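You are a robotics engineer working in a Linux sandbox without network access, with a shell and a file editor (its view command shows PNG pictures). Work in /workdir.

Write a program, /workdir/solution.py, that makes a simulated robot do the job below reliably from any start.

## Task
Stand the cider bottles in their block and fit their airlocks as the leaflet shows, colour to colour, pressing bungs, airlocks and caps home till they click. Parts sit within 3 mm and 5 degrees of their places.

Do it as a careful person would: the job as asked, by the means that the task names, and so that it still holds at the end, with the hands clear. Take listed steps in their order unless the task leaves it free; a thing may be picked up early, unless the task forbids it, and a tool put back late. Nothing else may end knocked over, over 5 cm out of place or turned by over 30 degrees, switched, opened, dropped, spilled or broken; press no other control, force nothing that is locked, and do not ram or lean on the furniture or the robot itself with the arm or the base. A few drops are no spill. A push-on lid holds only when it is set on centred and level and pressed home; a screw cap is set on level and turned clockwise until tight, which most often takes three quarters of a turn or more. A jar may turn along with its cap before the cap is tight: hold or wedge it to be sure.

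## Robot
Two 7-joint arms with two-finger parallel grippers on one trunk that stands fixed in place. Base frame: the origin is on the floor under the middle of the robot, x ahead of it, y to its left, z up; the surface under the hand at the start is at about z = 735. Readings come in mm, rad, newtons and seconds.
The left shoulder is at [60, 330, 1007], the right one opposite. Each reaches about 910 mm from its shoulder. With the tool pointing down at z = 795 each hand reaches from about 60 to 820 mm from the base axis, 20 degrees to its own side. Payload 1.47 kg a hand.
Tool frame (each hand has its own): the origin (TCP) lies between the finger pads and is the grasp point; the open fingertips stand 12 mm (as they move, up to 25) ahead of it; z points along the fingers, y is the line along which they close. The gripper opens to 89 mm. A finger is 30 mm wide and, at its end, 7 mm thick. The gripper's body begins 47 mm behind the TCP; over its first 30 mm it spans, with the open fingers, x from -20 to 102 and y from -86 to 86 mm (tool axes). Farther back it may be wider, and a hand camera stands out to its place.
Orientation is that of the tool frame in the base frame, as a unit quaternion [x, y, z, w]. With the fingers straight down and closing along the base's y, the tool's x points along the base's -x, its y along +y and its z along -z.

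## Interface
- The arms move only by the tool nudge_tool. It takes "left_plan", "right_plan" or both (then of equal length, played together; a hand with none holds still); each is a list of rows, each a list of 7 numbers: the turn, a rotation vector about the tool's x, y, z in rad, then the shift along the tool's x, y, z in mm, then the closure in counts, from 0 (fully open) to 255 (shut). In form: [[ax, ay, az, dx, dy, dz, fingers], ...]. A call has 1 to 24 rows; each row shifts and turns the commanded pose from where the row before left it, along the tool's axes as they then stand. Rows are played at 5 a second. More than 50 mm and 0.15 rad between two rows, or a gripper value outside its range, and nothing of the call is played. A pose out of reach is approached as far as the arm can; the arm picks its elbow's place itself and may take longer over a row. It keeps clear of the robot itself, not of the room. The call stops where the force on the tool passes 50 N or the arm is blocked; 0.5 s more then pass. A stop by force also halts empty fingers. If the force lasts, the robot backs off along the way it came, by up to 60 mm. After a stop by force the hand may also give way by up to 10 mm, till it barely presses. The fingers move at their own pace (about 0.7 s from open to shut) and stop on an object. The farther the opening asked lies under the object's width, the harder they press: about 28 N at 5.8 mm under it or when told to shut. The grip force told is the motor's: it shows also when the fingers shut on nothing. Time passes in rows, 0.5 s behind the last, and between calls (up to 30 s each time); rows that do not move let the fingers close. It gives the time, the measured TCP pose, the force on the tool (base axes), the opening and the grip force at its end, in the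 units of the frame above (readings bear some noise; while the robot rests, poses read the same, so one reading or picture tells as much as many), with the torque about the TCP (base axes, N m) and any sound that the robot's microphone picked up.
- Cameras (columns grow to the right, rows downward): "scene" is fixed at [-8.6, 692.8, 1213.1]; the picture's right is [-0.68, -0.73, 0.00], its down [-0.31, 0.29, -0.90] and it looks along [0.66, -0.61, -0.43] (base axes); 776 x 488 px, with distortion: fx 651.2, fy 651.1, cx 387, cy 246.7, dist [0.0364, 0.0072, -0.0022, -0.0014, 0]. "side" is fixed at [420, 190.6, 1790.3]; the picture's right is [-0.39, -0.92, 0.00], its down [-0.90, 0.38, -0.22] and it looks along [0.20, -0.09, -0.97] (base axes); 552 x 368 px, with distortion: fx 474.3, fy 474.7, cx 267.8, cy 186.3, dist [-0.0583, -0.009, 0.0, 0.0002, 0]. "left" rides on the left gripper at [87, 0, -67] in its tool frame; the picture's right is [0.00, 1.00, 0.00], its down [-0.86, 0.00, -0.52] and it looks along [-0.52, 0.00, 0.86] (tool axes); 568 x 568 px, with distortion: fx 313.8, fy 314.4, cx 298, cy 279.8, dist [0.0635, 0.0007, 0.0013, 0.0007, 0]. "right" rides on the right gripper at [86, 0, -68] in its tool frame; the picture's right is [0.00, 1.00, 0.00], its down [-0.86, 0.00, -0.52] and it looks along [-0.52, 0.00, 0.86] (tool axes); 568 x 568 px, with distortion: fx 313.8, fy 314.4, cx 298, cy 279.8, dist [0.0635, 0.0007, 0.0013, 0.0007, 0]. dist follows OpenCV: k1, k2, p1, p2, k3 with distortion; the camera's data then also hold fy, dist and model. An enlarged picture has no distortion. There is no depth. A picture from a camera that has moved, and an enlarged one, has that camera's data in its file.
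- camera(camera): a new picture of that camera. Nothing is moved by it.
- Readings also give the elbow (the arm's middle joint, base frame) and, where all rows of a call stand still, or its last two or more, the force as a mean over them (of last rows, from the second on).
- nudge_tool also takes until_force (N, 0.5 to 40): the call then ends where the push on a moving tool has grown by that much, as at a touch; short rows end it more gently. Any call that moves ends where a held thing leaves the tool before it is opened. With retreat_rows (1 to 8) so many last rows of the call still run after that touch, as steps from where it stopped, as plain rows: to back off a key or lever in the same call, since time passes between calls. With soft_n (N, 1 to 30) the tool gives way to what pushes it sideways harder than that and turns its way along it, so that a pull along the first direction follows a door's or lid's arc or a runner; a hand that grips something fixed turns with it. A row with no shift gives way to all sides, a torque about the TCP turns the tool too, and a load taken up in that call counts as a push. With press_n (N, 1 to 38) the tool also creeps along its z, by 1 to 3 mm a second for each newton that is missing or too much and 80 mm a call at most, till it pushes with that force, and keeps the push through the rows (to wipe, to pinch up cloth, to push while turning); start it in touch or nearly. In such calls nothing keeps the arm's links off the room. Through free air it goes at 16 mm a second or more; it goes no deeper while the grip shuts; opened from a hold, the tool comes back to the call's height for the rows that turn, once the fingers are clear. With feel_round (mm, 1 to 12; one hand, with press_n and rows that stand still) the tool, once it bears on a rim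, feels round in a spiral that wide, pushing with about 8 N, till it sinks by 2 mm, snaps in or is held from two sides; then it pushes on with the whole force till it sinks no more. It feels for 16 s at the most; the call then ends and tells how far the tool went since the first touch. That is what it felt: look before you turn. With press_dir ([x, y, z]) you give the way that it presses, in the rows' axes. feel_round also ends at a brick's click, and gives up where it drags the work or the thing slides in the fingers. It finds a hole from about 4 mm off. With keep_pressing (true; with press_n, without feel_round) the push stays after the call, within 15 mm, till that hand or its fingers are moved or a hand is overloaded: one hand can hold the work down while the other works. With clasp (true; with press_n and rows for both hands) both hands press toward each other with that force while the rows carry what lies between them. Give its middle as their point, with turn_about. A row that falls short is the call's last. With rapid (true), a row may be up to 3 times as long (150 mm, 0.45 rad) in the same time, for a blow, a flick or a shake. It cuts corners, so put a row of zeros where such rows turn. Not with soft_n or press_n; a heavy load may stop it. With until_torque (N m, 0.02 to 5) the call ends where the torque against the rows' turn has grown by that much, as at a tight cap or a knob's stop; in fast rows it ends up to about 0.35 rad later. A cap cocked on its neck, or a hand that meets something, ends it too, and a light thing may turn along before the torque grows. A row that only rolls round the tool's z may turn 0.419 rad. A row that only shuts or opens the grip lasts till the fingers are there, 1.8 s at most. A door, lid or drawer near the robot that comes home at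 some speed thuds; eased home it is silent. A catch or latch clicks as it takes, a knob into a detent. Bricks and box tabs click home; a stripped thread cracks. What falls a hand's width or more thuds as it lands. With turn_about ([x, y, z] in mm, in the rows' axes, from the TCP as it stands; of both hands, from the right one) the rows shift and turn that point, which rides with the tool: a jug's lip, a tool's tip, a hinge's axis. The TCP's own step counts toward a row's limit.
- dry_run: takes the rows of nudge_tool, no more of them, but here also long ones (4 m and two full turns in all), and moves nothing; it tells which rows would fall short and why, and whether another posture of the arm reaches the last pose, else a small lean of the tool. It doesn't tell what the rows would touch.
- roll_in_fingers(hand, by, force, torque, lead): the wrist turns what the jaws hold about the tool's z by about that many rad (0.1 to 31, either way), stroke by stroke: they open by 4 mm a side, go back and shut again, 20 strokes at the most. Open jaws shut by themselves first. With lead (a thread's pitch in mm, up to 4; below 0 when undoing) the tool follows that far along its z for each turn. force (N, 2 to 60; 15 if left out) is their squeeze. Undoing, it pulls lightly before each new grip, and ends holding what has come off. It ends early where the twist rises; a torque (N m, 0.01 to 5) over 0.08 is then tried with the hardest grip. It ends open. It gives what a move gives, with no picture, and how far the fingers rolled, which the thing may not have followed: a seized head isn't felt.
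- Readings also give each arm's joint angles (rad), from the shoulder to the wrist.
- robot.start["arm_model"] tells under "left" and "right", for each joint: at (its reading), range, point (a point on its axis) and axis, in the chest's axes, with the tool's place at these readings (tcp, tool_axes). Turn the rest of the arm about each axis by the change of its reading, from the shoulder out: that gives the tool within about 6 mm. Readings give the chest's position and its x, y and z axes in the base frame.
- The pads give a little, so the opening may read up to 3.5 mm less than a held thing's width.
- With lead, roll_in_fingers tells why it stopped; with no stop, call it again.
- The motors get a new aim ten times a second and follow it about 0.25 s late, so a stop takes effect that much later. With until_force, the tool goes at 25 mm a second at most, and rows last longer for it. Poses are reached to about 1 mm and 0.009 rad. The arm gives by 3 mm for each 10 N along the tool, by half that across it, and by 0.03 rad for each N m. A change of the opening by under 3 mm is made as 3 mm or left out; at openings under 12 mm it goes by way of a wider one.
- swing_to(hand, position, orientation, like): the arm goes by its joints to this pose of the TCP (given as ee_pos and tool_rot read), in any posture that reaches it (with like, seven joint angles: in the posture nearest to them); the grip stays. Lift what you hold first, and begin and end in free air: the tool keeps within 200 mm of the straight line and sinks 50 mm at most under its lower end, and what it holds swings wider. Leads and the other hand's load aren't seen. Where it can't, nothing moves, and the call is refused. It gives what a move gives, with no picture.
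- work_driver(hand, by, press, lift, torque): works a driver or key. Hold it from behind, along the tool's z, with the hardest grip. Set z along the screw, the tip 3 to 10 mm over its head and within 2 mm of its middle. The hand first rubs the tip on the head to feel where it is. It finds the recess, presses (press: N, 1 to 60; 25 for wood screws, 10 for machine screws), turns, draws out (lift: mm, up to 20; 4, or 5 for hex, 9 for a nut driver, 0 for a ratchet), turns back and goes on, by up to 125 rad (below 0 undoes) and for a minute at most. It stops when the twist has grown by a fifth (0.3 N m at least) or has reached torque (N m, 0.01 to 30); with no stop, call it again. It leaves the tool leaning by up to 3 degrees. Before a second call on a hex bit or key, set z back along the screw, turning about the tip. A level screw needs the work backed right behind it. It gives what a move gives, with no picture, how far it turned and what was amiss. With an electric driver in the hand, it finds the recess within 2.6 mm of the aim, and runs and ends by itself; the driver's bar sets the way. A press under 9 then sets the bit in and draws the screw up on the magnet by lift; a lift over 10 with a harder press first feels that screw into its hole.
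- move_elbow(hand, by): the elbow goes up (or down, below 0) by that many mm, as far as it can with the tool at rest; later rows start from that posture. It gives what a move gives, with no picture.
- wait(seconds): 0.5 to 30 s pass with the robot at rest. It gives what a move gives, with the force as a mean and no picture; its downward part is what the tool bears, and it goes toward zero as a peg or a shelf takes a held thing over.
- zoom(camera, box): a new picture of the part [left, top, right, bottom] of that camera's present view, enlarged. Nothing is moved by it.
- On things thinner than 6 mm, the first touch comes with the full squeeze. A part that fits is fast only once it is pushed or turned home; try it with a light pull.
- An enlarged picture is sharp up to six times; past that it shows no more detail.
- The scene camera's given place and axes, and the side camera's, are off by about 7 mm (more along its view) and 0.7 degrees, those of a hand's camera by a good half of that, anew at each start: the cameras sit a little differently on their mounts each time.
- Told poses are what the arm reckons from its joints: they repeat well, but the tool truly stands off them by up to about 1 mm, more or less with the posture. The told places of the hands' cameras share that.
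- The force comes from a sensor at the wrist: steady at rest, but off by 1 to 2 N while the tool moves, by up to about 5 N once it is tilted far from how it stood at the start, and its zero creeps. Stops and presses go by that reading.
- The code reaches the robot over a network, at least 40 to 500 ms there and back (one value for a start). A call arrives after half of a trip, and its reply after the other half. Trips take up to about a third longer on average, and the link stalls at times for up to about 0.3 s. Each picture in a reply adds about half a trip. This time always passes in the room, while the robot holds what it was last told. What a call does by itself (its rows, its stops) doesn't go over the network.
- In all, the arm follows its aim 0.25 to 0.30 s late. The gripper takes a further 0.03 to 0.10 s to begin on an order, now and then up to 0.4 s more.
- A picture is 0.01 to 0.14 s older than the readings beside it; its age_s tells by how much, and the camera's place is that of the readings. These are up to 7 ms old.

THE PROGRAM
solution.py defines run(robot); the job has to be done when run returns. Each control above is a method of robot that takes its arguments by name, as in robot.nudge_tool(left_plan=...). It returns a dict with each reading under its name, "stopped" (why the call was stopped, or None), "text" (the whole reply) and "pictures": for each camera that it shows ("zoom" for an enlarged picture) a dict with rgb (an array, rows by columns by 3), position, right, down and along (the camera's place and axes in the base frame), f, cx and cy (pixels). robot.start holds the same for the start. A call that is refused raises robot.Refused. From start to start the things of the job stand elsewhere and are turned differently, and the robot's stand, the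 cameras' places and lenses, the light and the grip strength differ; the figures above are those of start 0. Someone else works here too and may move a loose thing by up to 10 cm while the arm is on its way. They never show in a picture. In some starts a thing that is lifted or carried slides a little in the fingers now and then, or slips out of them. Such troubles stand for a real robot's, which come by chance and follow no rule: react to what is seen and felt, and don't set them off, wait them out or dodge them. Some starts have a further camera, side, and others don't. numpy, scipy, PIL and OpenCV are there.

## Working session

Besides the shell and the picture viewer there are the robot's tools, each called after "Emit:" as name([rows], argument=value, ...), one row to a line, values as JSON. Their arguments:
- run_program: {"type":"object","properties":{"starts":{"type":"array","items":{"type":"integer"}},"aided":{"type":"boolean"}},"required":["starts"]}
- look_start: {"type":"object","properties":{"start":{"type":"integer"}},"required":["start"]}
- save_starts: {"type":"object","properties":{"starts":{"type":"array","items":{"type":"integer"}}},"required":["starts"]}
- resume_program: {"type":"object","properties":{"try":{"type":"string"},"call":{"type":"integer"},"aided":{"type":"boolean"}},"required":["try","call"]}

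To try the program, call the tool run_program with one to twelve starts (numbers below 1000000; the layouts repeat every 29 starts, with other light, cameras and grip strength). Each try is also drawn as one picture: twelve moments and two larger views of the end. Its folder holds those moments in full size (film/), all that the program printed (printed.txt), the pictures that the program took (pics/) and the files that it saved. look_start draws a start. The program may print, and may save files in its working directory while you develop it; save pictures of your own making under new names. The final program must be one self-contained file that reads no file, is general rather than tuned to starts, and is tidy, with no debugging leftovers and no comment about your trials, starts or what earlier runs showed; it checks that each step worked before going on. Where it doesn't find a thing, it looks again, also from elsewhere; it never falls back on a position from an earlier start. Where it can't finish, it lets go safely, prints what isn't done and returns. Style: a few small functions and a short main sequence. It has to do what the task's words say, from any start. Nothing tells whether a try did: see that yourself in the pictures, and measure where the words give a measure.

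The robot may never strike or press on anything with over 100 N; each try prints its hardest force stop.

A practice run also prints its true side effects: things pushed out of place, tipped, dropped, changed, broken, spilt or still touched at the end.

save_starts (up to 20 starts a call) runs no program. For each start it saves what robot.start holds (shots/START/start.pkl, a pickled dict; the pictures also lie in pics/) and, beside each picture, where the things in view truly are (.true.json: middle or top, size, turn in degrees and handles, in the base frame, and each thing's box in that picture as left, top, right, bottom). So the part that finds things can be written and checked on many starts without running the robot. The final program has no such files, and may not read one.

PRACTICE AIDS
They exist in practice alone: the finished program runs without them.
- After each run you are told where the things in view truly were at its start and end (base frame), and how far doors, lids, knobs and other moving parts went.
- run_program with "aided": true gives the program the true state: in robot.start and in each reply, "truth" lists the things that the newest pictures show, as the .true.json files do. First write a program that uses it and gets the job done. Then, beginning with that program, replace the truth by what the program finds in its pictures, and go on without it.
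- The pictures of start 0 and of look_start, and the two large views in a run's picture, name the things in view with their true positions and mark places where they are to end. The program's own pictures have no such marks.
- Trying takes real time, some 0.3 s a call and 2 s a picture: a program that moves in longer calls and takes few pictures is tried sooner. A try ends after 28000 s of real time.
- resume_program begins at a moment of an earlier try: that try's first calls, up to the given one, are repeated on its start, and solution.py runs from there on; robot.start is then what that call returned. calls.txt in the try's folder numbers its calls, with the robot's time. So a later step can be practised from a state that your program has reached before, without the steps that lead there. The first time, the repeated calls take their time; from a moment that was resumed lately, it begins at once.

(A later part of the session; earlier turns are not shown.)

```bash
cd /workdir; cat src/e_plan.py; cat dev/hook.py dev/w.py; python3 dev/of2.py '02[5-9]' | tail -70
```

```text
# ---------------------------------------------------------------- clearances and routes

WALL, COLUMNS = -600, 140


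def gap(things, balls):
    """The least distance from each set of balls to the things, as far as they are near."""
    gaps, centres = np.full(balls.shape[:-1], 70.0), np.moveaxis(balls[..., :3], -1, 0).copy()
    for thing in things:
        corners = apply(thing.pose, thing.points)
        near = np.all([np.maximum(values - high, low - values) < balls[..., 3] + 70
                       for values, low, high in zip(centres, corners.min(0), corners.max(0))], 0)
        gaps[near] = np.minimum(gaps[near], thing.distance(balls[near, :3]) - balls[near, 3])
    return gaps.min(-1)


def table_gap(balls):
    return (balls[..., 2] - balls[..., 3]).min(-1) - TABLE


def room_gap(balls, other):
    """The least distance from each set of balls to the side wall, the arms' columns and the other arm."""
    balls = balls[:, balls[0, :, 3] > 15]
    others = other.balls(other.joints[None])[0]
    others = others[others[:, 3] > 15]
    apart = norm(balls[..., None, :3] - others[:, :3], axis=-1) - others[:, 3] - 15
    behind = np.where(balls[..., 3] < LINK, balls[..., 0] - COLUMNS, 999)
    return (np.min([apart.min(-1), balls[..., 1] - WALL, behind], 0) - balls[..., 3]).min(-1)


def subdivided(stops, step):
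    """The postures with more between them, so that no joint turns by more than a step."""
    legs = [np.linspace(a, b, int(np.abs(b - a).max() / step) + 2)[1:]
            for a, b in zip(stops, stops[1:]) if np.abs(b - a).max() > 0.01]
    return np.vstack([stops[:1], *legs] if legs else stops[[0, -1]])


def route_cost(arm, stops, things):
    path = subdivided(stops, 0.05)
    poses = arm.chain.forward(path)[0]
    balls = arm.balls(path, poses)
    clear = np.min([gap(things, balls), table_gap(balls), room_gap(balls, arm.other) + 15], 0)
    from_ends = norm(poses[:, None, :3, 3] - poses[[0, -1], :3, 3], axis=2)
    needed = np.min(clear[[0, -1]] - 3 + 0.15 * from_ends, 1)
    if np.any(clear < np.minimum(needed, 12)):
        return np.inf
    cost = 0.05 * len(path) + 0.2 * len(subdivided(stops, 1.2)) + 0.1 * np.max(np.minimum(needed, 45) - clear)
    if arm.load and arm.load.kind == 'bottle':
        lean = np.arccos(np.clip(poses[:, 2, :3] @ arm.grasp[2, :3], -1, 1))
        cost += 20 * max(lean.max() - 0.1, 0)
    return cost


def raised(arm, stops, level):
    """Postures like these with the tool at least this high; a held bottle stays upright."""
    targets = arm.chain.forward(stops)[0]
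    targets[:, 2, 3] = np.maximum(targets[:, 2, 3], level)
    if arm.load and arm.load.kind == 'bottle':
        axes = targets[:, :3, :3] @ arm.grasp[2, :3]
        targets[:, :3, :3] = Rotation.from_rotvec(np.cross(axes, UP)).as_matrix() @ targets[:, :3, :3]
    return arm.chain.approach(arm.chain.within_reach(targets), stops)[0]


def ways_out(arm, posture, things):
    """The three roomiest and least stretched postures that can be reached straight from this one."""
    pose = arm.chain.forward(posture[None])[0][0]
    steps = np.random.default_rng(0).uniform((-150, -180, -10, -0.5), (80, 180, 110, 0.5), (200, 4))
    targets = np.array([pose @ BACK] + [frame(pose[:3, 3] + step[:3], step[3] * UP) @ frame(-pose[:3, 3]) @ pose
                                        for step in steps])
    stops, reached = arm.chain.approach(targets, np.tile(posture, (len(targets), 1)))
    stops = np.vstack([stops[reached], *arm.trail[-3:]])
    balls = arm.balls(stops)
    merits = np.minimum(gap(things, balls), table_gap(balls)) + 20 * stops[:, 3]
    free = (stop for stop in stops[np.argsort(-merits)] if route_cost(arm, np.array([posture, stop]), things) < np.inf)
    return [*itertools.islice(free, 3), posture][:3]


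def routes(arm, ends, things):
    """Sets of ways between two postures, each ever higher: first directly, then by ways out at both ends."""
    def over(inner):
        return [np.vstack([ends[0], inner[0], raised(arm, np.linspace(*inner, count), level), inner[1], ends[1]])
                for count in (2, 4, 7) for level in (940, 1000, 1060, 1120, 1190)]

    yield [ends] + over(ends)
    exits = [ways_out(arm, end, things) for end in ends]
    yield over([ends[0], exits[1][0]]) + over([exits[0][0], ends[1]])
    for inner in itertools.product(*exits):
        yield over(inner)


def travel(arm, target, things, near=None):
    """Brings the tool to the target by a clear route, in a posture like near."""
    (goal,), (reached,) = (arm.chain.solve(target[None]) if near is None else
                           arm.chain.approach(target[None], near[None]))
    things = [thing for thing in things if thing is not arm.load]
    for ways in routes(arm, np.array([arm.joints, goal]), things) if reached else ():
        cost, stops = min(((route_cost(arm, stops, things), stops) for stops in ways), key=first)
        if cost < np.inf:
            arm.trail = stops = subdivided(stops, 1.2)[1:]
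            for stop, pose in zip(stops, [*arm.chain.forward(stops)[0][:-1], target]):
                arm.swing(pose, stop)
            return
    raise Trouble(f'the {arm.name} arm has no clear way')


def park(arm, things):
    home = tool_pose((300, 430 * arm.side, 1170), 0, 0)
    if norm((arm.aim - home)[:3, 3]) > 5:
        travel(arm, home, things)


# ---------------------------------------------------------------- grasps

# How a part is pinched: its width there, how far behind the fingertips, at what height on it and how far from the
# pads' middle. The usual value comes first.
Pinch = namedtuple('Pinch', 'width insets heights offsets')
PINCH = {'bottle': Pinch(27, (7,), (138,), (0,)),
         'bung': Pinch(28, (5,), (23, 21), (0, -11, 11)),
         'airlock': Pinch(35, (5.5, 1.5), (55,), (0,)),
         'float': Pinch(22, (4,), (29, 31, 17), (0, -11, 11)),
         'cap': Pinch(42, (4.6,), (7.2, 4), (0, -11, 11))}
SLACKS = (10, 7, 4)
# The tilts at which a part may be put down, each with the tilt to which it then sinks.
PUT_TILTS = {'bottle': {0: 0}, 'bung': {0: 0, 90: 90, 105: 90, 180: 180}, 'airlock': {90: 90, 180: 180},
             'float': {0: 0, 90: 90, 180: 180}, 'cap': {0: 0, 90: 90, 180: 180}}
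BACK = frame((0, 0, -60))
LIFT = 55 * UP
SPINS = circle(24)
SPIN = SPINS[1]


def grasps_of(kind):
    """Tool poses in a part's frame, tilted about the closing line, and their costs.

    A part whose ends look alike is only taken so that the camera sees one of them on the way.
    Seen end-on, a part's tilt in the hand is hard to tell. A bottle hides its hole from a camera that is low.
    """
    width, insets, heights, offsets = PINCH[kind]
    tilts = [tilt for tilt in wrap(circle(24)) if kind not in CUPS or abs(np.cos(tilt - 0.54)) > 0.42]
    grasps, costs = [], []
    for inset, height, tilt, offset in itertools.product(insets, heights, tilts, offsets):
        grasps.append(tool_pose(height * UP, 0, tilt) @ frame((offset, 0, inset - fingertip(width))))
        flaws = [height != heights[0], offset != 0, abs(np.cos(tilt - 0.8)) > 0.94, kind == 'bottle' and tilt < -0.9]
        costs.append(insets[0] - inset + np.dot(flaws, (0.5, 0.5, 0.5, 2.5)))
    return np.array(grasps), np.array(costs)


def spins_of(pose):
    """Turns about the part's axis to try: all round, or, where it lies, near a level closing line."""
    if abs(pose[2, 2]) > 0.7:
        return np.array([yawed(angle) for angle in SPINS])
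    level = heading(pose[2, :2])
    return np.array([yawed(level + half + roll) for half in (0, np.pi) for roll in np.linspace(-0.7, 0.7, 15)])


def opening_at(tool, part, things):
    """As wide an opening for the part as there is room for at this tool pose."""
    for width in PINCH[part.kind].width + np.array(SLACKS):
        balls = carried(tool, hand_balls(width))
        if table_gap(balls) > 1 and gap([thing for thing in things if thing is not part], balls) > 0.5:
            break
    return width


def reach_costs(arm, kind, tools, things, supports):
    """How awkward each tool pose at a part is, with the ways back and up (infinite if barred); the postures."""
    costs, postures = np.full(len(tools), np.inf), np.zeros((len(tools), 7))
    shut, hand, wide = (hand_balls(PINCH[kind].width + slack) for slack in (0, min(SLACKS), max(SLACKS)))
    hand[hand[:, 3] > 8, 3] += 4
    free = np.flatnonzero(tools[:, 2, 2] < 0.55)
    free = free[table_gap(carried(tools[free], np.vstack([shut, hand]))) > 0.8]
    free = free[gap(supports, carried(tools[free], shut)) > 0.8]
    clear = gap(things, carried(tools[free], hand))
    free, clear = free[clear > -1], clear[clear > -1]
    if len(free):
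        postures[free], reached = arm.chain.solve(tools[free])
        free, clear = free[reached], clear[reached]
    if len(free):
        here, joints = tools[free], postures[free]
        cost = 2 * (1 + here[:, 2, 2]) + arm.chain.strain(joints) + (table_gap(carried(here, wide)) < 1)
        for there in (here @ BACK, shifted(here, LIFT)):
            nearby, reached = arm.chain.approach(there, joints, 6)
            reached &= room_gap(arm.balls(nearby, there), arm.other) > 10
            clear = np.min([clear] + [gap(things, carried(poses, hand)) for poses in (there, (here + there) / 2)], 0)
            cost += np.where(reached, np.sum((nearby - joints) ** 2, 1) + arm.chain.strain(nearby) / 2, np.inf)
        for failed in arm.shunned:
            change = inv(failed) @ here
            cost += 2 * ((norm(change[:, :3, 3], axis=1) < 30) & (norm(turn_of(change), axis=1) < 0.5))
        costs[free] = np.where(clear > -1, cost + 10 / np.maximum(clear + 2, 1), np.inf)
    return costs, postures


@dataclass
class Move:
    """An arm's grasp, tool pose and posture at a part; spot is where to put the part if not at its goal."""
    cost: float
    arm: Arm = None
    grasp: np.ndarray = None
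    tool: np.ndarray = None
    joints: np.ndarray = None
    spot: np.ndarray = None


def cheapest(moves):
    return min(moves, key=lambda move: move.cost, default=Move(np.inf))


class Reaches:
    """An arm's tool poses at a part in this pose, for each grasp and each spin, with their costs and postures."""

    def __init__(self, arm, part, pose, things, supports=(), grasps=None):
        self.arm, self.part = arm, part
        self.grasps, extra = grasps_of(part.kind) if grasps is None else (grasps, np.zeros(len(grasps)))
        self.tools = pose @ spins_of(pose) @ self.grasps[:, None]
        things = [thing for thing in things if thing is not part and thing not in supports]
        costs, postures = reach_costs(arm, part.kind, self.tools.reshape(-1, 4, 4), things, supports)
        self.costs = costs.reshape(self.tools.shape[:2]) + extra[:, None]
        self.postures = postures.reshape(*self.costs.shape, 7)

    def best(self, extra=0):
        costs = self.costs + extra
        index = np.unravel_index(np.argmin(costs), costs.shape)
        return Move(costs[index], self.arm, self.grasps[index[0]], self.tools[index], self.postures[index])

    def best_toward(self, goal, things, supports=()):
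        """The best move that also serves for setting the part at the goal."""
        usable = np.isfinite(self.costs).any(1)
        extra = np.full(self.costs.shape, np.inf)
        if usable.any():
            places = Reaches(self.arm, self.part, goal, things, supports, self.grasps[usable])
            extra[usable] = places.costs.min(1, keepdims=True)
        return self.best(extra)

    def best_for_turn(self, spins):
        """The best move from which the arm can turn the part on through so many spins."""
        costs, postures = (np.array([np.roll(values, -np.sign(spins) * stage, 1) for stage in range(abs(spins) + 1)])
                           for values in (self.costs, self.postures))
        smooth = norm(np.diff(postures, axis=0), axis=-1).max(0) < 0.8
        return self.best(np.where(smooth, costs[1:].max(0), np.inf))


def direct_move(arms, part, start, goal, things, supports=()):
    """The best way for one arm to take the part at start and, if there is a goal, to set it there."""
    picks = [Reaches(arm, part, start, things) for arm in arms]
    return cheapest(reach.best() if goal is None else reach.best_toward(goal, things, supports) for reach in picks)


def free_spots(part, things):
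    """Places on the table between the arms, the roomiest first."""
    spots = np.array([(x, y, TABLE + 20) for x in range(380, 641, 20) for y in range(-300, 301, 20)], float)
    room = np.min([thing.distance(spots) - (25 if thing.kind in ('bottle', 'block') else 0)
                   for thing in things if thing is not part], 0)
    merit = np.minimum(room, 85) - 0.1 * np.hypot(spots[:, 0] - 470, spots[:, 1])
    for _ in range(4):
        spot = spots[np.argmax(merit)]
        merit[norm(spots - spot, axis=1) < 110] = -np.inf
        yield np.array([*spot[:2], TABLE])


def put_poses(part, spot):
    """Poses in which the part may be put down at the spot."""
    return [lowered(part, frame(spot, (0, 0, angle)) @ frame(turn=(0, np.radians(tilt), 0))
                    @ frame(-part.height / 2 * UP), TABLE)
            for tilt in PUT_TILTS[part.kind] for angle in circle(4 if tilt % 180 else 1)]


def at_rest(part, pose):
    """The pose in which the part ends when it is let go on the table in this one."""
    tilts, tilt = PUT_TILTS[part.kind], np.degrees(angle_between(pose[:3, 2], UP))
    fall = np.radians(tilt - tilts[min(tilts, key=lambda put: abs(put - tilt))])
    pivot = min(apply(pose, part.points), key=lambda point: point[2])
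    return lowered(part, frame(pivot, fall * unit(np.cross(pose[:3, 2], UP) + 1e-9)) @ frame(-pivot) @ pose, TABLE)


def relay_move(arms, part, goal, things, supports=(), coming=()):
    """The best way to put the part down where it can be taken to the goal from, also with the coming things."""
    best, later = Move(np.inf), [*things, *coming]
    picks = [Reaches(arm, part, part.pose, things) for arm in arms]
    for spot in free_spots(part, later):
        for pose in put_poses(part, spot):
            move = cheapest(reach.best_toward(pose, things) for reach in picks)
            move.spot = pose
            if move.cost + 0.5 < best.cost:
                move.cost += direct_move(arms, part, at_rest(part, pose), goal, later, supports).cost
                best = cheapest([best, move])
        if best.cost < 8:
            break
    return best


def plan_move(arms, part, goal, things, supports):
    """The next move of the part: straight to its goal or, if that is awkward, to a better spot."""
    move = direct_move(arms, part, part.pose, goal, things, supports)
    if move.cost > (3 if part.kind != 'airlock' and part.pose[2, 2] > 0.9 else 5):
        move = cheapest([move, relay_move(arms, part, goal, things, supports)])
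    if move.cost == np.inf:
        move = relay_move(arms, part, None, things)
    if move.cost == np.inf:
        raise Trouble(f'no hand can get at the {part}')
    return move


def plan_turn(arms, part, angle, things):
    """The best move for turning a standing part where it is, and the stages of the angle that it allows."""
    reaches, way = [Reaches(arm, part, part.pose, things) for arm in arms], 1 if angle > 0 else -1
    stages = np.append(np.arange(way * SPIN, angle, way * SPIN), angle)
    moves = [cheapest(reach.best_for_turn(way * (index + 1)) for reach in reaches) for index in range(len(stages))]
    last = np.argmin([move.cost - 0.5 * index for index, move in enumerate(moves)])
    if moves[last].cost == np.inf:
        raise Trouble(f'no hand can turn the {part}')
    return moves[last], stages[:last + 1]
import time,pickle,traceback,builtins
np.set_printoptions(precision=1,suppress=True,linewidth=220)
LOG=open('log.txt','w'); ST={'n':0,'calls':0,'truth':[],'tr':[]}
def log(*a): LOG.write(f"[{ST['calls']}] "+' '.join(map(str,a))+'\n'); LOG.flush()
def print(*a): log('PRINT',*a); ST['tr'].append(' '.join(map(str,a)))
def overlay(v,items):
    im=np.clip(v.rgb,0,255).astype(np.uint8); im[v.labels==HIDDEN,2]//=2
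    for shape,pose in items:
        o=Outline(v,shape,pose,1.0)
        good=(o.strengths*(np.abs(o.offsets)<.4+.6*o.grain)).max(1) if len(o.points) else []
        for p,g in zip(o.pixels,good): cv2.circle(im,tuple(np.round(p*16).astype(int)),18,(0,255,255) if g>.4 else (255,0,255),-1,cv2.LINE_AA,4)
    return im
def tname(t): return {'bottle block':'block','airlock cap':'cap','airlock holder':'holder'}.get(t['name'],'bottle' if 'cider' in t['name'] else t['name'])
def vs_truth(th):
    c=[t for t in ST['truth'] if tname(t)==th.kind]
    if not c: return ''
    t=min(c,key=lambda t:norm(th.middle-t['centre']))
    return f"err{th.middle-t['centre']} tilt{np.degrees(np.arccos(np.clip(th.pose[2,2],-1,1))):.0f}/{t['tilt']:.0f}"
_call=Arm.call
def call(self,control,**k):
    ST['calls']+=1
    r=_call(self,control,**k)
    if r.get('truth'): ST['truth']=r['truth']
    if r.get('pictures'): ST['pic']=list(r['pictures'].values())[0]
    if r.get('heard') or r.get('stopped') or 'press_n' in k: log('   ',self.name[0],{a:b for a,b in k.items() if a in('press_n','until_force','feel_round')},'F',self.read('force'),'w',self.width,'z',self.pose[2,3],r.get('heard') or '',(r.get('stopped') or '')[:90])
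    return r
Arm.call=call
_slide=Arm.slide
def slide(self,target,*a,**k):
    ok=_slide(self,target,*a,**k)
    if not ok and not self.readings['stopped']: log('   SHORT',(self.pose-target)[:3,3],self.joints,self.readings['text'][-260:].replace('\n',' '))
    return ok
Arm.slide=slide
_refine=refine
def refine(thing,views,spread,reaches=(8,3,1.5),pivot=None,shape=None,**k):
    pose,share=_refine(thing,views,spread,reaches,pivot,shape,**k)
    if ST.get('tag'): ST['fits'].append((share,pose,thing.at(thing.pose),views[0],spread,reaches,pivot,shape))
    return pose,share
def note(tag,arm):
    if not ST['fits']: return
    _,_,thing,v,spread,reaches,pivot,shape=ST['fits'][0]
    share,pose=(max(ST['fits'],key=first) if tag=='loc' else min(ST['fits'],key=lambda f:norm(f[1]-arm.load_pose)) if tag=='grip' else ST['fits'][-1])[:2]
    new=thing.at(pose); d=new.middle-thing.middle; r=np.degrees(turn_of(pose@inv(thing.pose)))
    if pivot is not None: d,r=d@pivot[:3,:3],r@pivot[:3,:3]
    n=f"{ST['calls']:03d}_{tag}_{thing.kind}"
    if tag=='bore': log('   bore',thing,f'sh{share:.2f}'); return
    log('  ',tag,thing,'d',d,'r',r,f"sh{share:.2f} n{len(ST['fits'])} w{arm.width}",vs_truth(new))
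    cv2.imwrite(n+'.jpg',overlay(v,[(shape or thing.shape,pose)])[...,::-1])
    pickle.dump(dict(png=cv2.imencode('.png',ST['pic']['rgb'])[1],pic={a:b for a,b in ST['pic'].items() if a!='rgb'},pose=v.pose,hidden=np.packbits(v.labels==HIDDEN),thing=(thing.kind,thing.colour,thing.pose),spread=spread,reaches=reaches,pivot=pivot,shape=shape,result=pose,truth=ST['truth'],tint=arm.camera.tint,width=arm.width,tool=arm.pose),open(n+'.pkl','wb'))
def tagged(f,tag):
    def g(arm,*a,**k):
        ST['tag'],ST['fits']=tag,[]
        try: return f(arm,*a,**k)
        finally: ST['tag']=None; note(tag,arm)
    return g
_locate=locate; locate=tagged(locate,'loc'); check_grip=tagged(check_grip,'grip'); is_turned_over=tagged(is_turned_over,'bore')
_pick=pick
def pick(move,part,things):
    G=move.grasp
    log('== pick',part,part.middle,move.arm.name,f'cost {move.cost:.1f} phi {np.degrees(np.arctan2(-G[2,0],-G[2,2])):.0f}','relay' if move.spot is not None else '')
    return _pick(move,part,things)
_insert=insert
def insert(arm,colour,bench):
    ok=_insert(arm,colour,bench); log('   inserted',ok,arm.load,'rel seat',(arm.load_pose-bench.seat(arm.load.kind,colour))[:3,3],'w',arm.width,f"t {time.time()-ST['w0']:.0f}"); return ok
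_let_go=let_go
def let_go(arm,*a):
    log('   let_go',arm.load,'at',arm.load_pose[:3,3],f'tilt {np.degrees(np.arccos(np.clip(arm.load_pose[2,2],-1,1))):.1f}'); _let_go(arm,*a)
_tamp=tamp
def tamp(arms,part,things): log('== tamp',part); return _tamp(arms,part,things)
_read=Bench.read
def read(self,views):
    ST['n']+=1; raw=[v.copy() for v in views]; ok=_read(self,views)
    log('survey',len(views),bool(ok),'; '.join(f'{t} {t.middle.round()}' for t in self.things if t.kind!='clutter'))
    for a in self.arms: log('   cal',a.camera.correction[:3,3],np.degrees(turn_of(a.camera.correction))*10,'mount',a.camera.mount[:3,3])
    ims=[overlay(v,[(t.shape,t.pose) for t in self.things if t.kind not in('leaflet','clutter')]) for v in raw[-8:]]; ims+=[ims[0]*0]*(8-len(ims))
    cv2.imwrite(f"{ST['calls']:03d}_survey.jpg",np.vstack([np.hstack(ims[:4]),np.hstack(ims[4:])])[...,::-1])
    pickle.dump([dict(v.__dict__,rgb=cv2.imencode('.png',v.rgb.round().astype(np.uint8))[1],labels=cv2.imencode('.png',v.labels)[1]) for v in raw],open(f"{ST['calls']:03d}_survey.pkl",'wb'))
    return ok
Bench.read=read
MODEL={'left': {'at': [1.44531, -0.72396, -0.81524, 2.13209, -0.50213, 1.55718, -2.35969], 'range': [[-3.05433, 3.05433], [-2.02458, 2.05949], [-3.05433, 3.05433], [-0.05236, 3.15905], [-3.05433, 3.05433], [-1.65806, 3.10669], [-3.05433, 3.05433]], 'point': [[60.0, 330.0, 0.0], [60.0, 330.0, 0.0], [35.7, 522.6, 219.5], [77.0, 500.6, 243.3], [347.2, 285.3, 306.4], [347.2, 285.3, 306.4], [401.0, 231.7, 209.3]], 'axis': [[0.0, 0.0, -1.0], [0.9921, 0.1252, 0.0], [0.0829, -0.6572, -0.7492], [0.612, 0.6268, -0.4822], [-0.71, 0.7041, 0.0142], [0.7042, 0.71, -0.001], [0.0011, 0.0003, 1.0]], 'slides': [False, False, False, False, False, False, False], 'tcp': [400.8, 231.7, 59.5], 'tool_axes': [[-1.0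, -0.0006, 0.0011], [-0.0006, 1.0, -0.0003], [-0.0011, -0.0003, -1.0]]}, 'right': {'at': [0.79447, -0.24435, -0.12147, 2.03296, -0.03037, 1.35036, -2.45882], 'range': [[-3.05433, 3.05433], [-2.02458, 2.05949], [-3.05433, 3.05433], [-0.05236, 3.15905], [-3.05433, 3.05433], [-1.65806, 3.10669], [-3.05433, 3.05433]], 'point': [[60.0, -330.0, 0.0], [60.0, -330.0, 0.0], [10.3, -380.6, 284.3], [50.3, -349.0, 296.9], [324.1, -129.1, 298.0], [324.1, -129.1, 298.0], [383.2, -81.1, 201.0]], 'axis': [[0.0, 0.0, 1.0], [-0.7135, 0.7007, 0.0], [-0.1695, -0.1726, 0.9703], [-0.6259, 0.7794, 0.0293], [0.757, 0.6161, -0.2177], [-0.6313, 0.7756, -0.0003], [0.001, 0.0004, -1.0]], 'slides': [False, False, False, False, False, False, False], 'tcp': [383.3, -81.0, 51.2], 'tool_axes': [[-1.0, -0.0004, -0.001], [-0.0004, 1.0, 0.0004], [0.001, 0.0004, -1.0]]}}
_run=run
def run(robot):
    if 'left' not in robot.start.get('pictures',{}):
        robot.start.setdefault('arm_model',MODEL); robot.start['pictures']={h:robot.camera(camera=h)['pictures'][h] for h in('left','right')}
    t0=time.process_time(); w0=ST['w0']=time.time()
    try: _run(robot)
    except Exception: log(traceback.format_exc()); builtins.print('CRASH',traceback.format_exc()[-300:])
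    log('cpu',round(time.process_time()-t0),'wall',round(time.time()-w0))
    builtins.print('calls',ST['calls'],'|'.join(ST['tr'])[:400])
_is_stuck=is_stuck
def is_stuck(arm,f):
    r=_is_stuck(arm,f); log('   stuck?',r,f,arm.read('force')); return r
_line_up=line_up
def line_up(arm,*a):
    _line_up(arm,*a); log('   lined',arm.load,'F',arm.read('force'))
def true_err(colour):
    T={t['name']:t for t in ST['truth']}; b=T.get({'red':'apple','green':'pear'}[colour]+' cider bottle'); k=T.get('bottle block')
    return (k['yaw']-b['yaw']+180)%360-180 if b and k else None
_label_error=label_error
def label_error(bottle,bench):
    e=_label_error(bottle,bench); log('== label',bottle,f'{np.degrees(e):.1f} true',true_err(bottle.colour)); ST.setdefault('lab',[]).append(f'{bottle.colour[0]}{np.degrees(e):.1f}/{true_err(bottle.colour)}'); return e
_plan_turn=plan_turn
def plan_turn(*a):
    m,st=_plan_turn(*a); G=m.grasp; log('== twist',m.arm.name,f'cost {m.cost:.1f} phi {np.degrees(np.arctan2(-G[2,0],-G[2,2])):.0f} by {np.degrees(st[-1]):.1f}'); return m,st
def true_off(colour):
    T={t['name']:t for t in ST['truth']}; b=T.get({'red':'apple','green':'pear'}[colour]+' cider bottle'); k=T.get('bottle block')
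    return np.array(b['centre'])-apply(frame((*k['centre'][:2],TABLE),np.radians(k['yaw'])*UP),HOLES[colour]+87*UP) if b and k else None
_centre=centre
def centre(arm,colour,bench):
    a=arm.aim; _centre(arm,colour,bench); log('== centre',colour,'shift',(arm.aim-a)[:3,3],'true off',true_off(colour),'F',arm.read('force'))
_face=face_front
def face_front(colour,bench):
    _face(colour,bench); o=true_off(colour); log('== faced',colour,o); ST['lab'].append(f'off{norm(o[:2]):.1f}' if o is not None else '')
import sys,pickle,glob,time,os
for m in sorted(glob.glob('/workdir/src/*.py')): exec(open(m).read())
exec(open('/workdir/dev/truth.py').read())
from PIL import Image
np.set_printoptions(precision=2,suppress=True,linewidth=220)
L=pickle.load(open('/workdir/dev/layouts.pkl','rb'))
def rec(f,mask=False):
    r=pickle.load(open(f,'rb')); p=dict(r['pic'],rgb=cv2.imdecode(r['png'],1)); v=View(p,r['tint'],np.eye(4)); v.pose=r['pose']; v.raw=p['rgb']
    if mask: v.labels[np.unpackbits(r['hidden']).reshape(v.labels.shape)>0]=HIDDEN
    r['view']=v; r['t']=Thing(*r['thing']); return r
def overlay(v,items,k=1):
    im=cv2.resize(np.clip(v.rgb,0,255).astype(np.uint8),None,fx=k,fy=k)
    for shape,pose in items:
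        o=Outline(v,shape,pose,1.0)
        good=(o.strengths*(np.abs(o.offsets)<.3+.6*o.grain)).max(1) if len(o.points) else []
        for p,g in zip(o.pixels,good): cv2.circle(im,tuple(np.round(((p+.5)*k-.5)*16).astype(int)),20,(0,255,255) if g>.4 else (255,0,255),-1,cv2.LINE_AA,4)
    return im
def montage(ims,cols,size=420,name='m.png'):
    ims=[cv2.resize(i,(size,size),interpolation=cv2.INTER_AREA) for i in ims]; ims+=[ims[0]*0]*(-len(ims)%cols)
    Image.fromarray(np.vstack([np.hstack(ims[i:i+cols]) for i in range(0,len(ims),cols)])).save(name)
def survey(f):
    out=[]
    for d in pickle.load(open(f,'rb')):
        v=View.__new__(View); v.__dict__.update(d,rgb=cv2.imdecode(d['rgb'],1).astype(np.float32),labels=cv2.imdecode(d['labels'],0)); out.append(v)
    return out
```

```bash
cd /workdir; for r in $(ls runs | cut -d_ -f1 | sort -u); do echo -n "$r:$(ls -d runs/${r}_* | wc -l):$(ls runs/${r}_*/*grip_float.pkl 2>/dev/null | wc -l) "; done; echo; df -h . | tail -1; python3 dev/of2.py '0[12][0-9]' | tail -70
```

```text
003:1:0 004:1:0 005:1:0 006:4:0 007:1:0 008:1:0 009:2:0 010:1:0 011:1:0 012:1:0 013:1:6 014:2:0 015:4:24 016:2:8 017:1:6 018:8:34 019:1:0 020:1:0 021:12:46 022:3:0 023:3:12 024:12:50 025:4:0 026:12:0 027:4:0 028:12:0 029:6:0 030:12:0 031:1:0 032:1:0 033:1:0 
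/dev/vda        252G  8.3G   73G  11% /
_start0 tilt -15 pinch[-11.  33.] ftilt 0/0.6 aim [-0.7 -0.6] final [-1.  -0.3] 1.0 seen [-0.4  0.6] 0
_start0 tilt -14 pinch[-0. 32.] ftilt 1/1.9 aim [ 1.6 -0.7] final [1.7 1. ] 2.0 seen [0.9 0.6] 0
start14 tilt   2 pinch[12. 30.] ftilt 2/2.1 aim [-0.7 -0.6] final [-2.2  0.5] 2.2 seen [-1.9  0.7] 0
start14 tilt  14 pinch[12. 34.] ftilt 1/1.4 aim [1.6 0.8] final [0.9 0.5] 1.0 seen [-0.1  0.2] 0
_start3 tilt  -2 pinch[-1. 31.] ftilt 2/0.6 aim [ 0.9 -0.2] final [1.2 0.7] 1.4 seen [ 1.7 -0.1] 0
_start3 tilt  18 pinch[-2. 29.] ftilt 3/0.2 aim [-1.7  0.2] final [0.7 1.2] 1.4 seen [0.6 0.9] 0
_start5 tilt   6 pinch[-4. 25.] ftilt 6/0.3 aim [-2.7 -0.7] final [-0.9 -0.5] 1.0 seen [-0.7 -0.3] 0
_start5 tilt   6 pinch[-5. 25.] ftilt 6/0.3 aim [-3.2 -0.1] final [ 1.4 -1.4] 2.0 seen [ 1.2 -1.8] 0
start14 tilt  -0 pinch[10. 30.] ftilt 0/0.3 aim [-1.2 -0.3] final [-1.4  0.4] 1.4 seen [-0.7  0.1] 0
start14 tilt  75 pinch[ 4. 38.] ftilt 0/0.6 aim [1.8 0.3] final [ 0.9 -0.5] 1.0 seen [-0.8 -1.2] 0
_start1 tilt  16 pinch[ 9. 32.] ftilt 1/0.3 aim [-0.  -0.5] final [-0.3 -1. ] 1.0 seen [ 0.  -0.3] 0
_start1 tilt  74 pinch[ 5. 38.] ftilt 1/0.3 aim [ 1.4 -0.1] final [-0.5 -1.9] 2.0 seen [-0.6 -2.3] 0
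start10 tilt  16 pinch[ 9. 32.] ftilt 1/0.4 aim [-0.5  1.1] final [ 0.5 -0.9] 1.0 seen [ 0.3 -0.7] 0
start10 tilt  -0 pinch[ 1. 29.] ftilt 0/1.2 aim [-0.2 -0.3] final [0. 0.] 0.0 seen [ 0.9 -0.1] 0
start11 tilt -28 pinch[-10.  35.] ftilt 2/0.2 aim [-0.3 -0.1] final [0. 0.] 0.0 seen [ 0.2 -0.1] 0
start11 tilt  16 pinch[10. 32.] ftilt 1/0.2 aim [-1.2 -0.2] final [0. 0.] 0.0 seen [-0.2  0.3] 0
_start4 tilt   1 pinch[ 1. 29.] ftilt 1/0.2 aim [-0.  -0.2] final [-0.5 -0.9] 1.0 seen [-1.  -0.9] 0
_start4 tilt -28 pinch[-10.  34.] ftilt 2/0.6 aim [-0.1  0.7] final [-0.7  1.2] 1.4 seen [-0.3  0.5] 0
_start6 tilt  16 pinch[ 0. 31.] ftilt 1/0.0 aim [0.1 0.4] final [-1.   0.3] 1.0 seen [-0.8  0.6] 0
_start6 tilt -28 pinch[-10.  35.] ftilt 2/0.7 aim [ 0.5 -0.2] final [1.4 2.4] 2.8 seen [-0.2  1.9] 0
_start7 tilt  16 pinch[-1. 31.] ftilt 1/0.2 aim [-0.5  0.2] final [ 1.  -0.3] 1.0 seen [ 0.6 -0.4] 0
_start7 tilt   1 pinch[-1. 29.] ftilt 1/1.2 aim [-0.  -0.3] final [-0.9  0.5] 1.0 seen [-0.1  0.3] 0
_start8 tilt  30 pinch[ 9. 34.] ftilt 0/0.1 aim [-0.9 -0.7] final [-1.7 -1. ] 2.0 seen [-1.  -0.2] 0
_start8 tilt  15 pinch[-1. 31.] ftilt 0/0.3 aim [-1.1 -0. ] final [-1.4 -0.4] 1.4 seen [ 0.2 -0.5] 0
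start12 tilt -15 pinch[-11.  37.] ftilt 0/0.3 aim [1.4 0.3] final [1.5 2.6] 3.0 seen [1.8 2.5] 0
start12 tilt -28 pinch[-11.  39.] ftilt 2/0.3 aim [-1.1  0.3] final [0. 0.] 0.0 seen [ 0.  -0.6] 0
start13 tilt   1 pinch[-2. 33.] ftilt 1/0.3 aim [-0.1 -0.7] final [0.6 3.1] 3.2 seen [-0.   2.6] 0
start13 tilt -29 pinch[-9. 39.] ftilt 2/0.9 aim [ 0.6 -0.5] final [ 0.5 -1.9] 2.0 seen [ 2.4 -2.4] 0
start16 tilt  -0 pinch[ 1. 34.] ftilt 1/0.2 aim [0.8 0.3] final [ 0. -2.] 2.0 seen [ 0.5 -2.1] 0
start16 tilt  45 pinch[ 7. 40.] ftilt 0/0.3 aim [-0.8 -0.1] final [-0.5  0.9] 1.0 seen [-0.3  0.7] 0
start18 tilt  16 pinch[12. 36.] ftilt 1/0.2 aim [-1.1 -0.2] final [ 1. -2.] 2.2 seen [ 0.9 -1.7] 0
start18 tilt  45 pinch[ 7. 40.] ftilt 0/0.5 aim [ 0.  -0.2] final [-0.3 -1. ] 1.0 seen [-0.8 -0.8] 0
start19 tilt  15 pinch[10. 36.] ftilt 0/1.0 aim [-0.5  0.4] final [0.1 2.2] 2.2 seen [0.5 2. ] 0
start19 tilt  -0 pinch[11. 35.] ftilt 1/0.4 aim [0.7 0.2] final [ 0.5 -2.2] 2.2 seen [ 0.1 -2.6] 0
_start2 tilt  -0 pinch[ 2. 33.] ftilt 0/0.5 aim [0.2 0.7] final [ 0.8 -2.9] 3.0 seen [ 0.6 -3.6] 0
_start2 tilt  31 pinch[ 9. 38.] ftilt 1/0.9 aim [0.5 0.4] final [0.4 1.4] 1.4 seen [-0.1  1.1] 0
start20 tilt   1 pinch[-1. 32.] ftilt 1/0.3 aim [-0.7  0. ] final [-1.   1.7] 2.0 seen [-1.4  0.9] 0
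start20 tilt  -0 pinch[ 1. 35.] ftilt 1/1.1 aim [0.4 0.8] final [-0. -2.] 2.0 seen [ 0.6 -2.9] 0
start21 tilt   1 pinch[-1. 34.] ftilt 1/0.6 aim [-0.7  0.6] final [0.7 1.2] 1.4 seen [1.1 0.6] 0
start21 tilt  15 pinch[10. 36.] ftilt 1/1.4 aim [-0.6  0.4] final [0.5 0.9] 1.0 seen [0.1 0.2] 0
start22 tilt   1 pinch[-1. 34.] ftilt 1/0.2 aim [ 0.1 -0.2] final [ 0.  -2.8] 2.8 seen [-0.1 -3.2] 0
start22 tilt -29 pinch[-10.  38.] ftilt 1/0.1 aim [-0.5  0. ] final [-0.1 -2.2] 2.2 seen [ 0.4 -1.6] 0
start27 tilt  -1 pinch[ 1. 35.] ftilt 1/1.4 aim [ 0.1 -0.4] final [0.7 1.2] 1.4 seen [0.2 1.7] 0
start27 tilt   1 pinch[-1. 33.] ftilt 1/0.3 aim [-0.  -0.7] final [0.8 2.9] 3.0 seen [1.2 3.3] 0
start28 tilt  15 pinch[10. 35.] ftilt 0/1.1 aim [-0.2  0.3] final [-1.   0.3] 1.0 seen [-0.9  0.1] 0
start28 tilt  16 pinch[10. 35.] ftilt 1/0.4 aim [-1.7 -0.2] final [-1.7 -1. ] 2.0 seen [-1.4 -0.2] 0
_start0 tilt -15 pinch[ 0. 31.] ftilt 0/0.1 aim [ 0.6 -0.2] final [ 0.3 -1. ] 1.0 seen [-0.3 -0.4] 0
_start0 tilt -15 pinch[-1. 32.] ftilt 0/0.2 aim [-0.1 -0.7] final [-1.4  0.4] 1.4 seen [-0.6  0.5] 0
start11 tilt -28 pinch[-10.  34.] ftilt 2/0.6 aim [ 0.7 -0.9] final [ 0.9 -0.5] 1.0 seen [ 0.1 -0.3] 0
start11 tilt  15 pinch[11. 32.] ftilt 0/0.2 aim [-0.4 -0.1] final [-0.7 -0.7] 1.0 seen [ 0.3 -0.4] 0
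start14 tilt   0 pinch[10. 30.] ftilt 0/0.1 aim [-0.3 -0.9] final [-0.5  0.9] 1.0 seen [-0.6  1.7] 0
start14 tilt  16 pinch[ 0. 31.] ftilt 1/0.5 aim [-0.8  0. ] final [-0.9 -0.5] 1.0 seen [-0.3 -0.3] 0
start15 tilt -14 pinch[ 1. 32.] ftilt 1/1.6 aim [-0.1  0.6] final [1.  0.3] 1.0 seen [1.6 0.2] 0
start15 tilt -28 pinch[-9. 34.] ftilt 2/0.3 aim [0.7 0.6] final [0.7 0.7] 1.0 seen [ 2.8 -0.1] 0
start17 tilt -28 pinch[-11.  34.] ftilt 2/0.3 aim [-0.1 -0.2] final [ 0.9 -0.5] 1.0 seen [ 0.4 -0.1] 0
start17 tilt  16 pinch[-0. 31.] ftilt 2/0.8 aim [-0.8 -0.2] final [-0.9 -0.5] 1.0 seen [-0. -0.] 0
start23 tilt -28 pinch[-11.  35.] ftilt 2/0.4 aim [0.3 0.1] final [ 0.7 -0.7] 1.0 seen [ 0.9 -0.1] 0
start23 tilt  -0 pinch[-2. 30.] ftilt 0/1.4 aim [-1.6 -0.4] final [-0.9 -0.5] 1.0 seen [-0.1 -0.1] 0
start24 tilt  -0 pinch[ 0. 29.] ftilt 0/0.1 aim [ 0.2 -0.1] final [-0.7 -0.7] 1.0 seen [ 0.  -0.7] 0
start24 tilt  15 pinch[ 0. 32.] ftilt 0/0.1 aim [ 0.1 -0.4] final [ 0.5 -0.9] 1.0 seen [ 0.5 -0.4] 0
start25 tilt -14 pinch[-1. 27.] ftilt 3/2.7 aim [ 2.1 -0.3] final [ 0.7 -0.7] 1.0 seen [-0.  -0.4] 0
start25 tilt -28 pinch[-10.  30.] ftilt 6/6.0 aim [ 1.4 -0.2] final [0.7 0.7] 1.0 seen [0.2 0.8] 0
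start26 tilt -15 pinch[-0. 31.] ftilt 0/1.0 aim [0.7 0.3] final [ 1. -1.] 1.4 seen [ 0.5 -0.5] 0
start26 tilt  -0 pinch[-0. 29.] ftilt 0/0.5 aim [ 0.3 -0. ] final [1.  0.3] 1.0 seen [-0.2  0.9] 0
_start3 tilt  -0 pinch[-1. 31.] ftilt 0/0.5 aim [0.3 1.1] final [-0.   1.4] 1.4 seen [0.4 0.5] 0
_start3 tilt  16 pinch[-1. 31.] ftilt 1/0.2 aim [-0.3 -0.7] final [-0.7 -1.2] 1.4 seen [-0.7 -0.6] 0
_start5 tilt  -0 pinch[-2. 29.] ftilt 0/1.1 aim [-0.8  0.2] final [-0.9  0.5] 1.0 seen [-0.7  0.2] 0
_start5 tilt  -0 pinch[-1. 28.] ftilt 0/1.0 aim [-0.6 -0.1] final [0. 0.] 0.0 seen [-0.6 -0.2] 0
_start9 tilt  -0 pinch[ 0. 30.] ftilt 0/0.2 aim [-0.  -0.2] final [-0.5 -0.9] 1.0 seen [-0.4 -0.1] 0
_start9 tilt   1 pinch[-1. 29.] ftilt 1/0.2 aim [-1.3 -0.4] final [-0.7 -1.2] 1.4 seen [-0.6 -0.2] 0
```

```bash
cd /workdir; ls runs/030_start1032 runs/033_start1032 runs/033_start1032/pics; sed -n 400,420p runs/030_start1032/calls.txt | cut -c1-220; ls runs/030_start1032/pics | sed -n 60,110p | tr '\n' ' '; cat runs/033_start1032/printed.txt; cat src/c_vision.py
```

```text
runs/030_start1032:
calls.txt
film
film.png
pics
printed.txt
solution.py

runs/033_start1032:
calls.txt
film
film.png
pics
printed.txt
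solution.py

runs/033_start1032/pics:
456_zoom.json
456_zoom.png
458_zoom.json
458_zoom.png
460_zoom.json
460_zoom.png
462_zoom.json
462_zoom.png
464_zoom.json
464_zoom.png
400 608.2 s nudge_tool
401 608.4 s zoom
402 610.5 s swing_to
403 611.7 s swing_to
404 612.6 s swing_to
405 612.7 s zoom
406 614.2 s swing_to
407 615.2 s nudge_tool
408 615.4 s zoom
409 616.5 s nudge_tool
410 619.4 s nudge_tool
411 620.8 s nudge_tool
412 622.1 s nudge_tool
413 623.2 s nudge_tool
414 624.9 s nudge_tool
415 625.0 s zoom
416 628.5 s swing_to
417 629.6 s nudge_tool
418 631.7 s swing_to
419 633.5 s swing_to
420 633.6 s zoom
114_zoom.png 117_zoom.json 117_zoom.png 129_zoom.json 129_zoom.png 130_zoom.json 130_zoom.png 141_zoom.json 141_zoom.png 148_zoom.json 148_zoom.png 151_zoom.json 151_zoom.png 156_zoom.json 156_zoom.png 157_zoom.json 157_zoom.png 169_zoom.json 169_zoom.png 171_zoom.json 171_zoom.png 177_zoom.json 177_zoom.png 180_zoom.json 180_zoom.png 196_zoom.json 196_zoom.png 197_zoom.json 197_zoom.png 212_zoom.json 212_zoom.png 221_zoom.json 221_zoom.png 224_zoom.json 224_zoom.png 229_zoom.json 229_zoom.png 230_zoom.json 230_zoom.png 243_zoom.json 243_zoom.png 248_zoom.json 248_zoom.png 251_zoom.json 251_zoom.png 254_zoom.json 254_zoom.png 259_zoom.json 259_zoom.png 262_zoom.json 262_zoom.png right [0.916, 0.38, 0.119, -0.051]
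start t 619.4 w 22.5 gf 27.6 p [598.1  63.7 995.7] F [0.1, -0.3, 0.5] float [-1.  1. 34.] 1 None
y axis [ 0.71 -0.71 -0.  ] x [0.68 0.68 0.26]
up t 620.7 w 22.5 gf 28.2 p [598.1  63.6 998.5] F [-0.1, -0.1, 0.7] float [-1.  1. 36.] 1 None
[20.1] t 622.2 w 22.5 gf 16.9 p [598.   63.6 998.4] F [-0.1, -0.1, 0.7] float [-1.  1. 36.] 1 None
[23.3] t 623.8 w 23.7 gf 0.0 p [598.1  63.6 998.4] F [-0.1, 0.0, 0.7] float [-2.  2. 14.] 0 None
[26.5] t 625.4 w 26.7 gf 0.1 p [598.5  62.5 998.5] F [0.2, -0.1, 0.4] float [-2.  2. 14.] 0 None
# ---------------------------------------------------------------- pictures

TABLE_TOP, WOOD, AMBER, PALE, GREEN, RED, DARK, ANY, HIDDEN = range(9)
LABELS = {'wood': WOOD, 'amber': AMBER, 'pale': PALE, 'green': GREEN, 'red': RED, 'dark': DARK, 'any': ANY,
          'glass': PALE, 'rim': ANY}
SEE_THROUGH = ('glass', 'rim')


def chroma(rgb):
    """Log ratios of red and of blue to green, and the brightness."""
    smooth = cv2.GaussianBlur(rgb.astype(np.float32), (0, 0), 0.8) + 8
    red, green, blue = cv2.split(smooth)
    return np.log(red / green), np.log(blue / green), smooth.max(2)


def table_tint(rgb):
    red, blue, _ = chroma(rgb)
    yellow = (np.abs(red - 0.09) < 0.12) & (np.abs(blue + 0.45) < 0.17)
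    return np.median(red[yellow]), np.median(blue[yellow])


def classify(rgb, tint):
    """The material of each pixel, judged against the table's colour; between table and pale it is left open."""
    red, blue, light = chroma(rgb)
    blue -= tint[1]
    warm = red - tint[0] + 0.3 * blue
    tests = (warm > 0.06, blue < -0.22, (blue > 0.14) & (warm < 0.07), warm < -0.17, warm > 0.4,
             (light < np.where(blue > 0.17, 70, 48)) & (np.abs(warm) < 0.2))
    labels = np.where(blue > 0.07, np.uint8(ANY), np.uint8(TABLE_TOP))
    for label, test in enumerate(tests, WOOD):
        labels[test] = label
    return labels


def sample(image, pixels, blend=cv2.INTER_LINEAR):
    x, y = np.moveaxis(pixels.astype(np.float32), -1, 0)
    return cv2.remap(image, x, y, blend, borderMode=cv2.BORDER_REPLICATE)


class View:
    """A picture without distortion, with its camera's pose and its pixels' materials."""

    def __init__(self, picture, tint, correction):
        self.focal = np.array([picture['f'], picture.get('fy', picture['f'])])
        self.centre = np.array([picture['cx'], picture['cy']])
        self.told = framed(picture['position'], [picture[axis] for axis in ('right', 'down', 'along')])
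        self.pose = self.told @ correction
        rgb = picture['rgb']
        shown = np.ones(rgb.shape[:2], np.uint8)
        if 'dist' in picture:
            lens = np.diag([*self.focal, 1.0])
            lens[:2, 2] = self.centre
            grid = cv2.initUndistortRectifyMap(lens, np.array(picture['dist']), None, lens, rgb.shape[1::-1],
                                               cv2.CV_32FC1)
            rgb = cv2.remap(rgb, *grid, cv2.INTER_LINEAR, borderMode=cv2.BORDER_REPLICATE)
            shown = cv2.remap(shown, *grid, cv2.INTER_NEAREST)
        self.labels = np.where(shown, classify(rgb, tint), np.uint8(HIDDEN))
        self.rgb = cv2.GaussianBlur(rgb.astype(np.float32), (0, 0), 0.7 if 'dist' in picture else 1.1)
        self.size = np.array(self.labels.shape[::-1])

    def copy(self):
        twin = copy.copy(self)
        twin.labels = self.labels.copy()
        return twin

    @property
    def eye(self):
        return self.pose[:3, 3]

    def project(self, points):
        local = (np.asarray(points) - self.eye) @ self.pose[:3, :3]
        return self.centre + self.focal * local[..., :2] / np.maximum(local[..., 2:], 10)

    def ray(self, pixels):
        flat = (pixels - self.centre) / self.focal
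        return unit(np.append(flat, np.ones_like(flat[..., :1]), -1) @ self.pose[:3, :3].T)

    def scale(self, point):
        """Millimetres a pixel at this point."""
        return max((point - self.eye) @ self.pose[:3, 2], 10) / self.focal[0]

    def holds(self, pixels, border=0):
        return np.all((pixels >= border) & (pixels <= self.size - 1 - border), -1)

    def labels_at(self, pixels):
        return np.where(self.holds(pixels), sample(self.labels, pixels, cv2.INTER_NEAREST), HIDDEN)

    def silhouettes(self, shape, pose):
        """Each piece's material, the pixels round it and their points, the nearest piece first."""
        height = (self.eye - pose[:3, 3]) @ pose[:3, 2]
        for material, points in sorted(shape, key=lambda piece: abs(piece[1][:, 2].mean() - height)):
            pixels = self.project(apply(pose, points))
            hull = cv2.convexHull(pixels.astype(np.float32), returnPoints=False)[:, 0]
            yield material, pixels[hull], points[hull]

    def hide(self, shape, pose, margin):
        for _, pixels, _ in self.silhouettes(shape, pose):
            fill(self.labels, pixels, HIDDEN, margin)


def fill(image, pixels, value, margin=0):
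    corners = np.round(np.clip(pixels, -2000, 2000) * 16).astype(np.int32)
    cv2.fillConvexPoly(image, corners, value, shift=4)
    if margin:
        cv2.polylines(image, [corners], True, value, 2 * margin + 1, shift=4)


# ---------------------------------------------------------------- laying shapes on edges

class Outline:
    """Points on a shape's visible outlines in a view, and the edges that the picture shows near each."""

    def __init__(self, view, shape, pose, reach):
        self.view = view
        self.grain = view.scale(apply(pose, shape[0][1].mean(0)))
        covered = (view.labels == HIDDEN).astype(np.uint8)
        found = []
        for material, pixels, points in view.silhouettes(shape, pose):
            sides = np.roll(pixels, -1, 0) - pixels
            lengths = np.append(0, np.cumsum(norm(sides, axis=1)))
            at = np.interp(np.linspace(0, lengths[-1], 90, endpoint=False), lengths, np.arange(len(lengths)))
            index = np.minimum(at.astype(int), len(sides) - 1)
            spots = points[index] + (at - index)[:, None] * (np.roll(points, -1, 0) - points)[index]
            seen = view.project(apply(pose, spots))
            shown = view.holds(seen, 3) & (sample(covered, seen[None], cv2.INTER_NEAREST)[0] == 0)
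            label = ANY if LABELS[material] == PALE else LABELS[material]
            weight = np.sqrt(lengths[-1] * self.grain / 90)
            found.append(np.column_stack([spots, unit(sides[index, ::-1] * [1, -1] + 1e-9),
                                          np.full((90, 2), (label, weight))])[shown])
            if material not in SEE_THROUGH:
                fill(covered, pixels, 1, 2)
        found = np.vstack(found)
        self.points, self.normals, self.weights = found[:, :3], found[:, 3:5], found[:, 6]
        self.pixels = view.project(apply(pose, self.points))
        self.offsets, self.strengths = np.zeros((2, len(found), 4))
        if len(found):
            self.search(found[:, 5:6], int(reach / self.grain) + 4)

    def search(self, materials, span):
        """The four strongest edges along each normal that have the right material inside."""
        rays = self.pixels[:, None] + self.normals[:, None] * np.arange(-span - 2, span + 3)[:, None]
        colours = sample(self.view.rgb, rays)
        steps = norm(colours[:, 2:] - colours[:, :-2], axis=2) / (colours[:, 1:-1].max(2) + 50)
        before, step, after = steps[:, :-2], steps[:, 1:-1], steps[:, 2:]
        labels = self.view.labels_at(rays)
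        inside = labels[:, :-4]
        fitting = np.select([(inside == materials) | (materials == ANY), inside == ANY], [1, 0.5], 0.15)
        fitting *= (labels[:, 2:-2] != HIDDEN) & ((materials != DARK) | (labels[:, 4:] != DARK))
        strengths = ((step >= before) & (step > after)) * fitting * step ** 2 / (step ** 2 + 0.07 ** 2)
        offsets = np.arange(-span, span + 1) + (after - before) / np.maximum(4 * step - 2 * before - 2 * after, 1e-6)
        best = np.argsort(-strengths, 1)[:, :4]
        self.strengths = np.take_along_axis(strengths, best, 1)
        self.offsets = np.clip(np.take_along_axis(offsets, best, 1), -span - 1, span + 1) * self.grain

    def shifts(self, pose):
        """How far each point moves along its normal, in mm, when the shape takes this pose."""
        return np.sum((self.view.project(apply(pose, self.points)) - self.pixels) * self.normals, 1) * self.grain


def align(sights, place, spread, reaches):
    """The offsets that best lay shapes on the pictures' edges, and the share of outline then matched.

    sights lists a view and a shape for each pose that place(offsets) gives; spread tells how
    large each offset is likely to be.
    """
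    spread = np.array(spread, float)
    offsets, share = np.zeros(len(spread)), 0.0
    guesses = np.random.default_rng(0).normal(size=(1200, len(spread))) * np.linspace(0, 1.6, 1200)[:, None]
    for reach in reaches:
        outlines = [Outline(*sight, pose, reach) for sight, pose in zip(sights, place(offsets * spread))]
        edges, strengths, weights = (np.concatenate([getattr(outline, name) for outline in outlines])
                                     for name in ('offsets', 'strengths', 'weights'))
        if len(edges) < 12:
            return offsets * spread, 0.0
        grains = np.concatenate([np.full((len(outline.points), 1), outline.grain) for outline in outlines])
        slopes = 100 * np.column_stack([
            np.concatenate([outline.shifts(pose) for outline, pose in zip(outlines, place((offsets + probe) * spread))])
            for probe in 0.01 * np.eye(len(spread))])

        def support(step, width):
            errors = edges - (step @ slopes.T)[..., None]
            return strengths / (1 + (errors / np.hypot(width, 0.6 * grains)) ** 2) ** 2

        step = np.zeros(len(spread))
        if reach == reaches[0]:
            merits = support(guesses, reach / 6).max(2) @ weights / weights.sum()
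            step = guesses[np.argmax(merits - 0.004 * np.sum(guesses ** 2, 1))]
        for width in reach * np.array([0.3, 0.3, 0.25, 0.2, 0.15, 0.15]) + 0.15:
            votes = support(step, width)
            nearest = edges[np.arange(len(edges)), votes.argmax(1)]
            trust = 0.06 * weights * votes.max(1) / (0.12 + 0.3 * grains[:, 0]) ** 2
            step = np.linalg.solve(slopes.T @ (trust[:, None] * slopes) + np.eye(len(spread)),
                                   slopes.T @ (trust * nearest) - offsets)
        offsets = offsets + step
        share = support(step, 0.7).max(1) @ weights / weights.sum()
    return offsets * spread, share


def refine(thing, views, spread, reaches=(8, 3, 1.5), pivot=None, shape=None):
    """The thing's pose as the views show it, shifted and turned about a pivot, and the share matched."""
    pivot = frame(thing.middle) if pivot is None else pivot
    free = np.flatnonzero(spread)

    def place(offsets):
        change = np.zeros(6)
        change[free] = offsets
        return [pivot @ frame(change[:3], change[3:]) @ inv(pivot) @ thing.pose] * len(views)

    offsets, share = align([(view, shape or thing.shape) for view in views], place, np.array(spread)[free], reaches)
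    return place(offsets)[0], share
```

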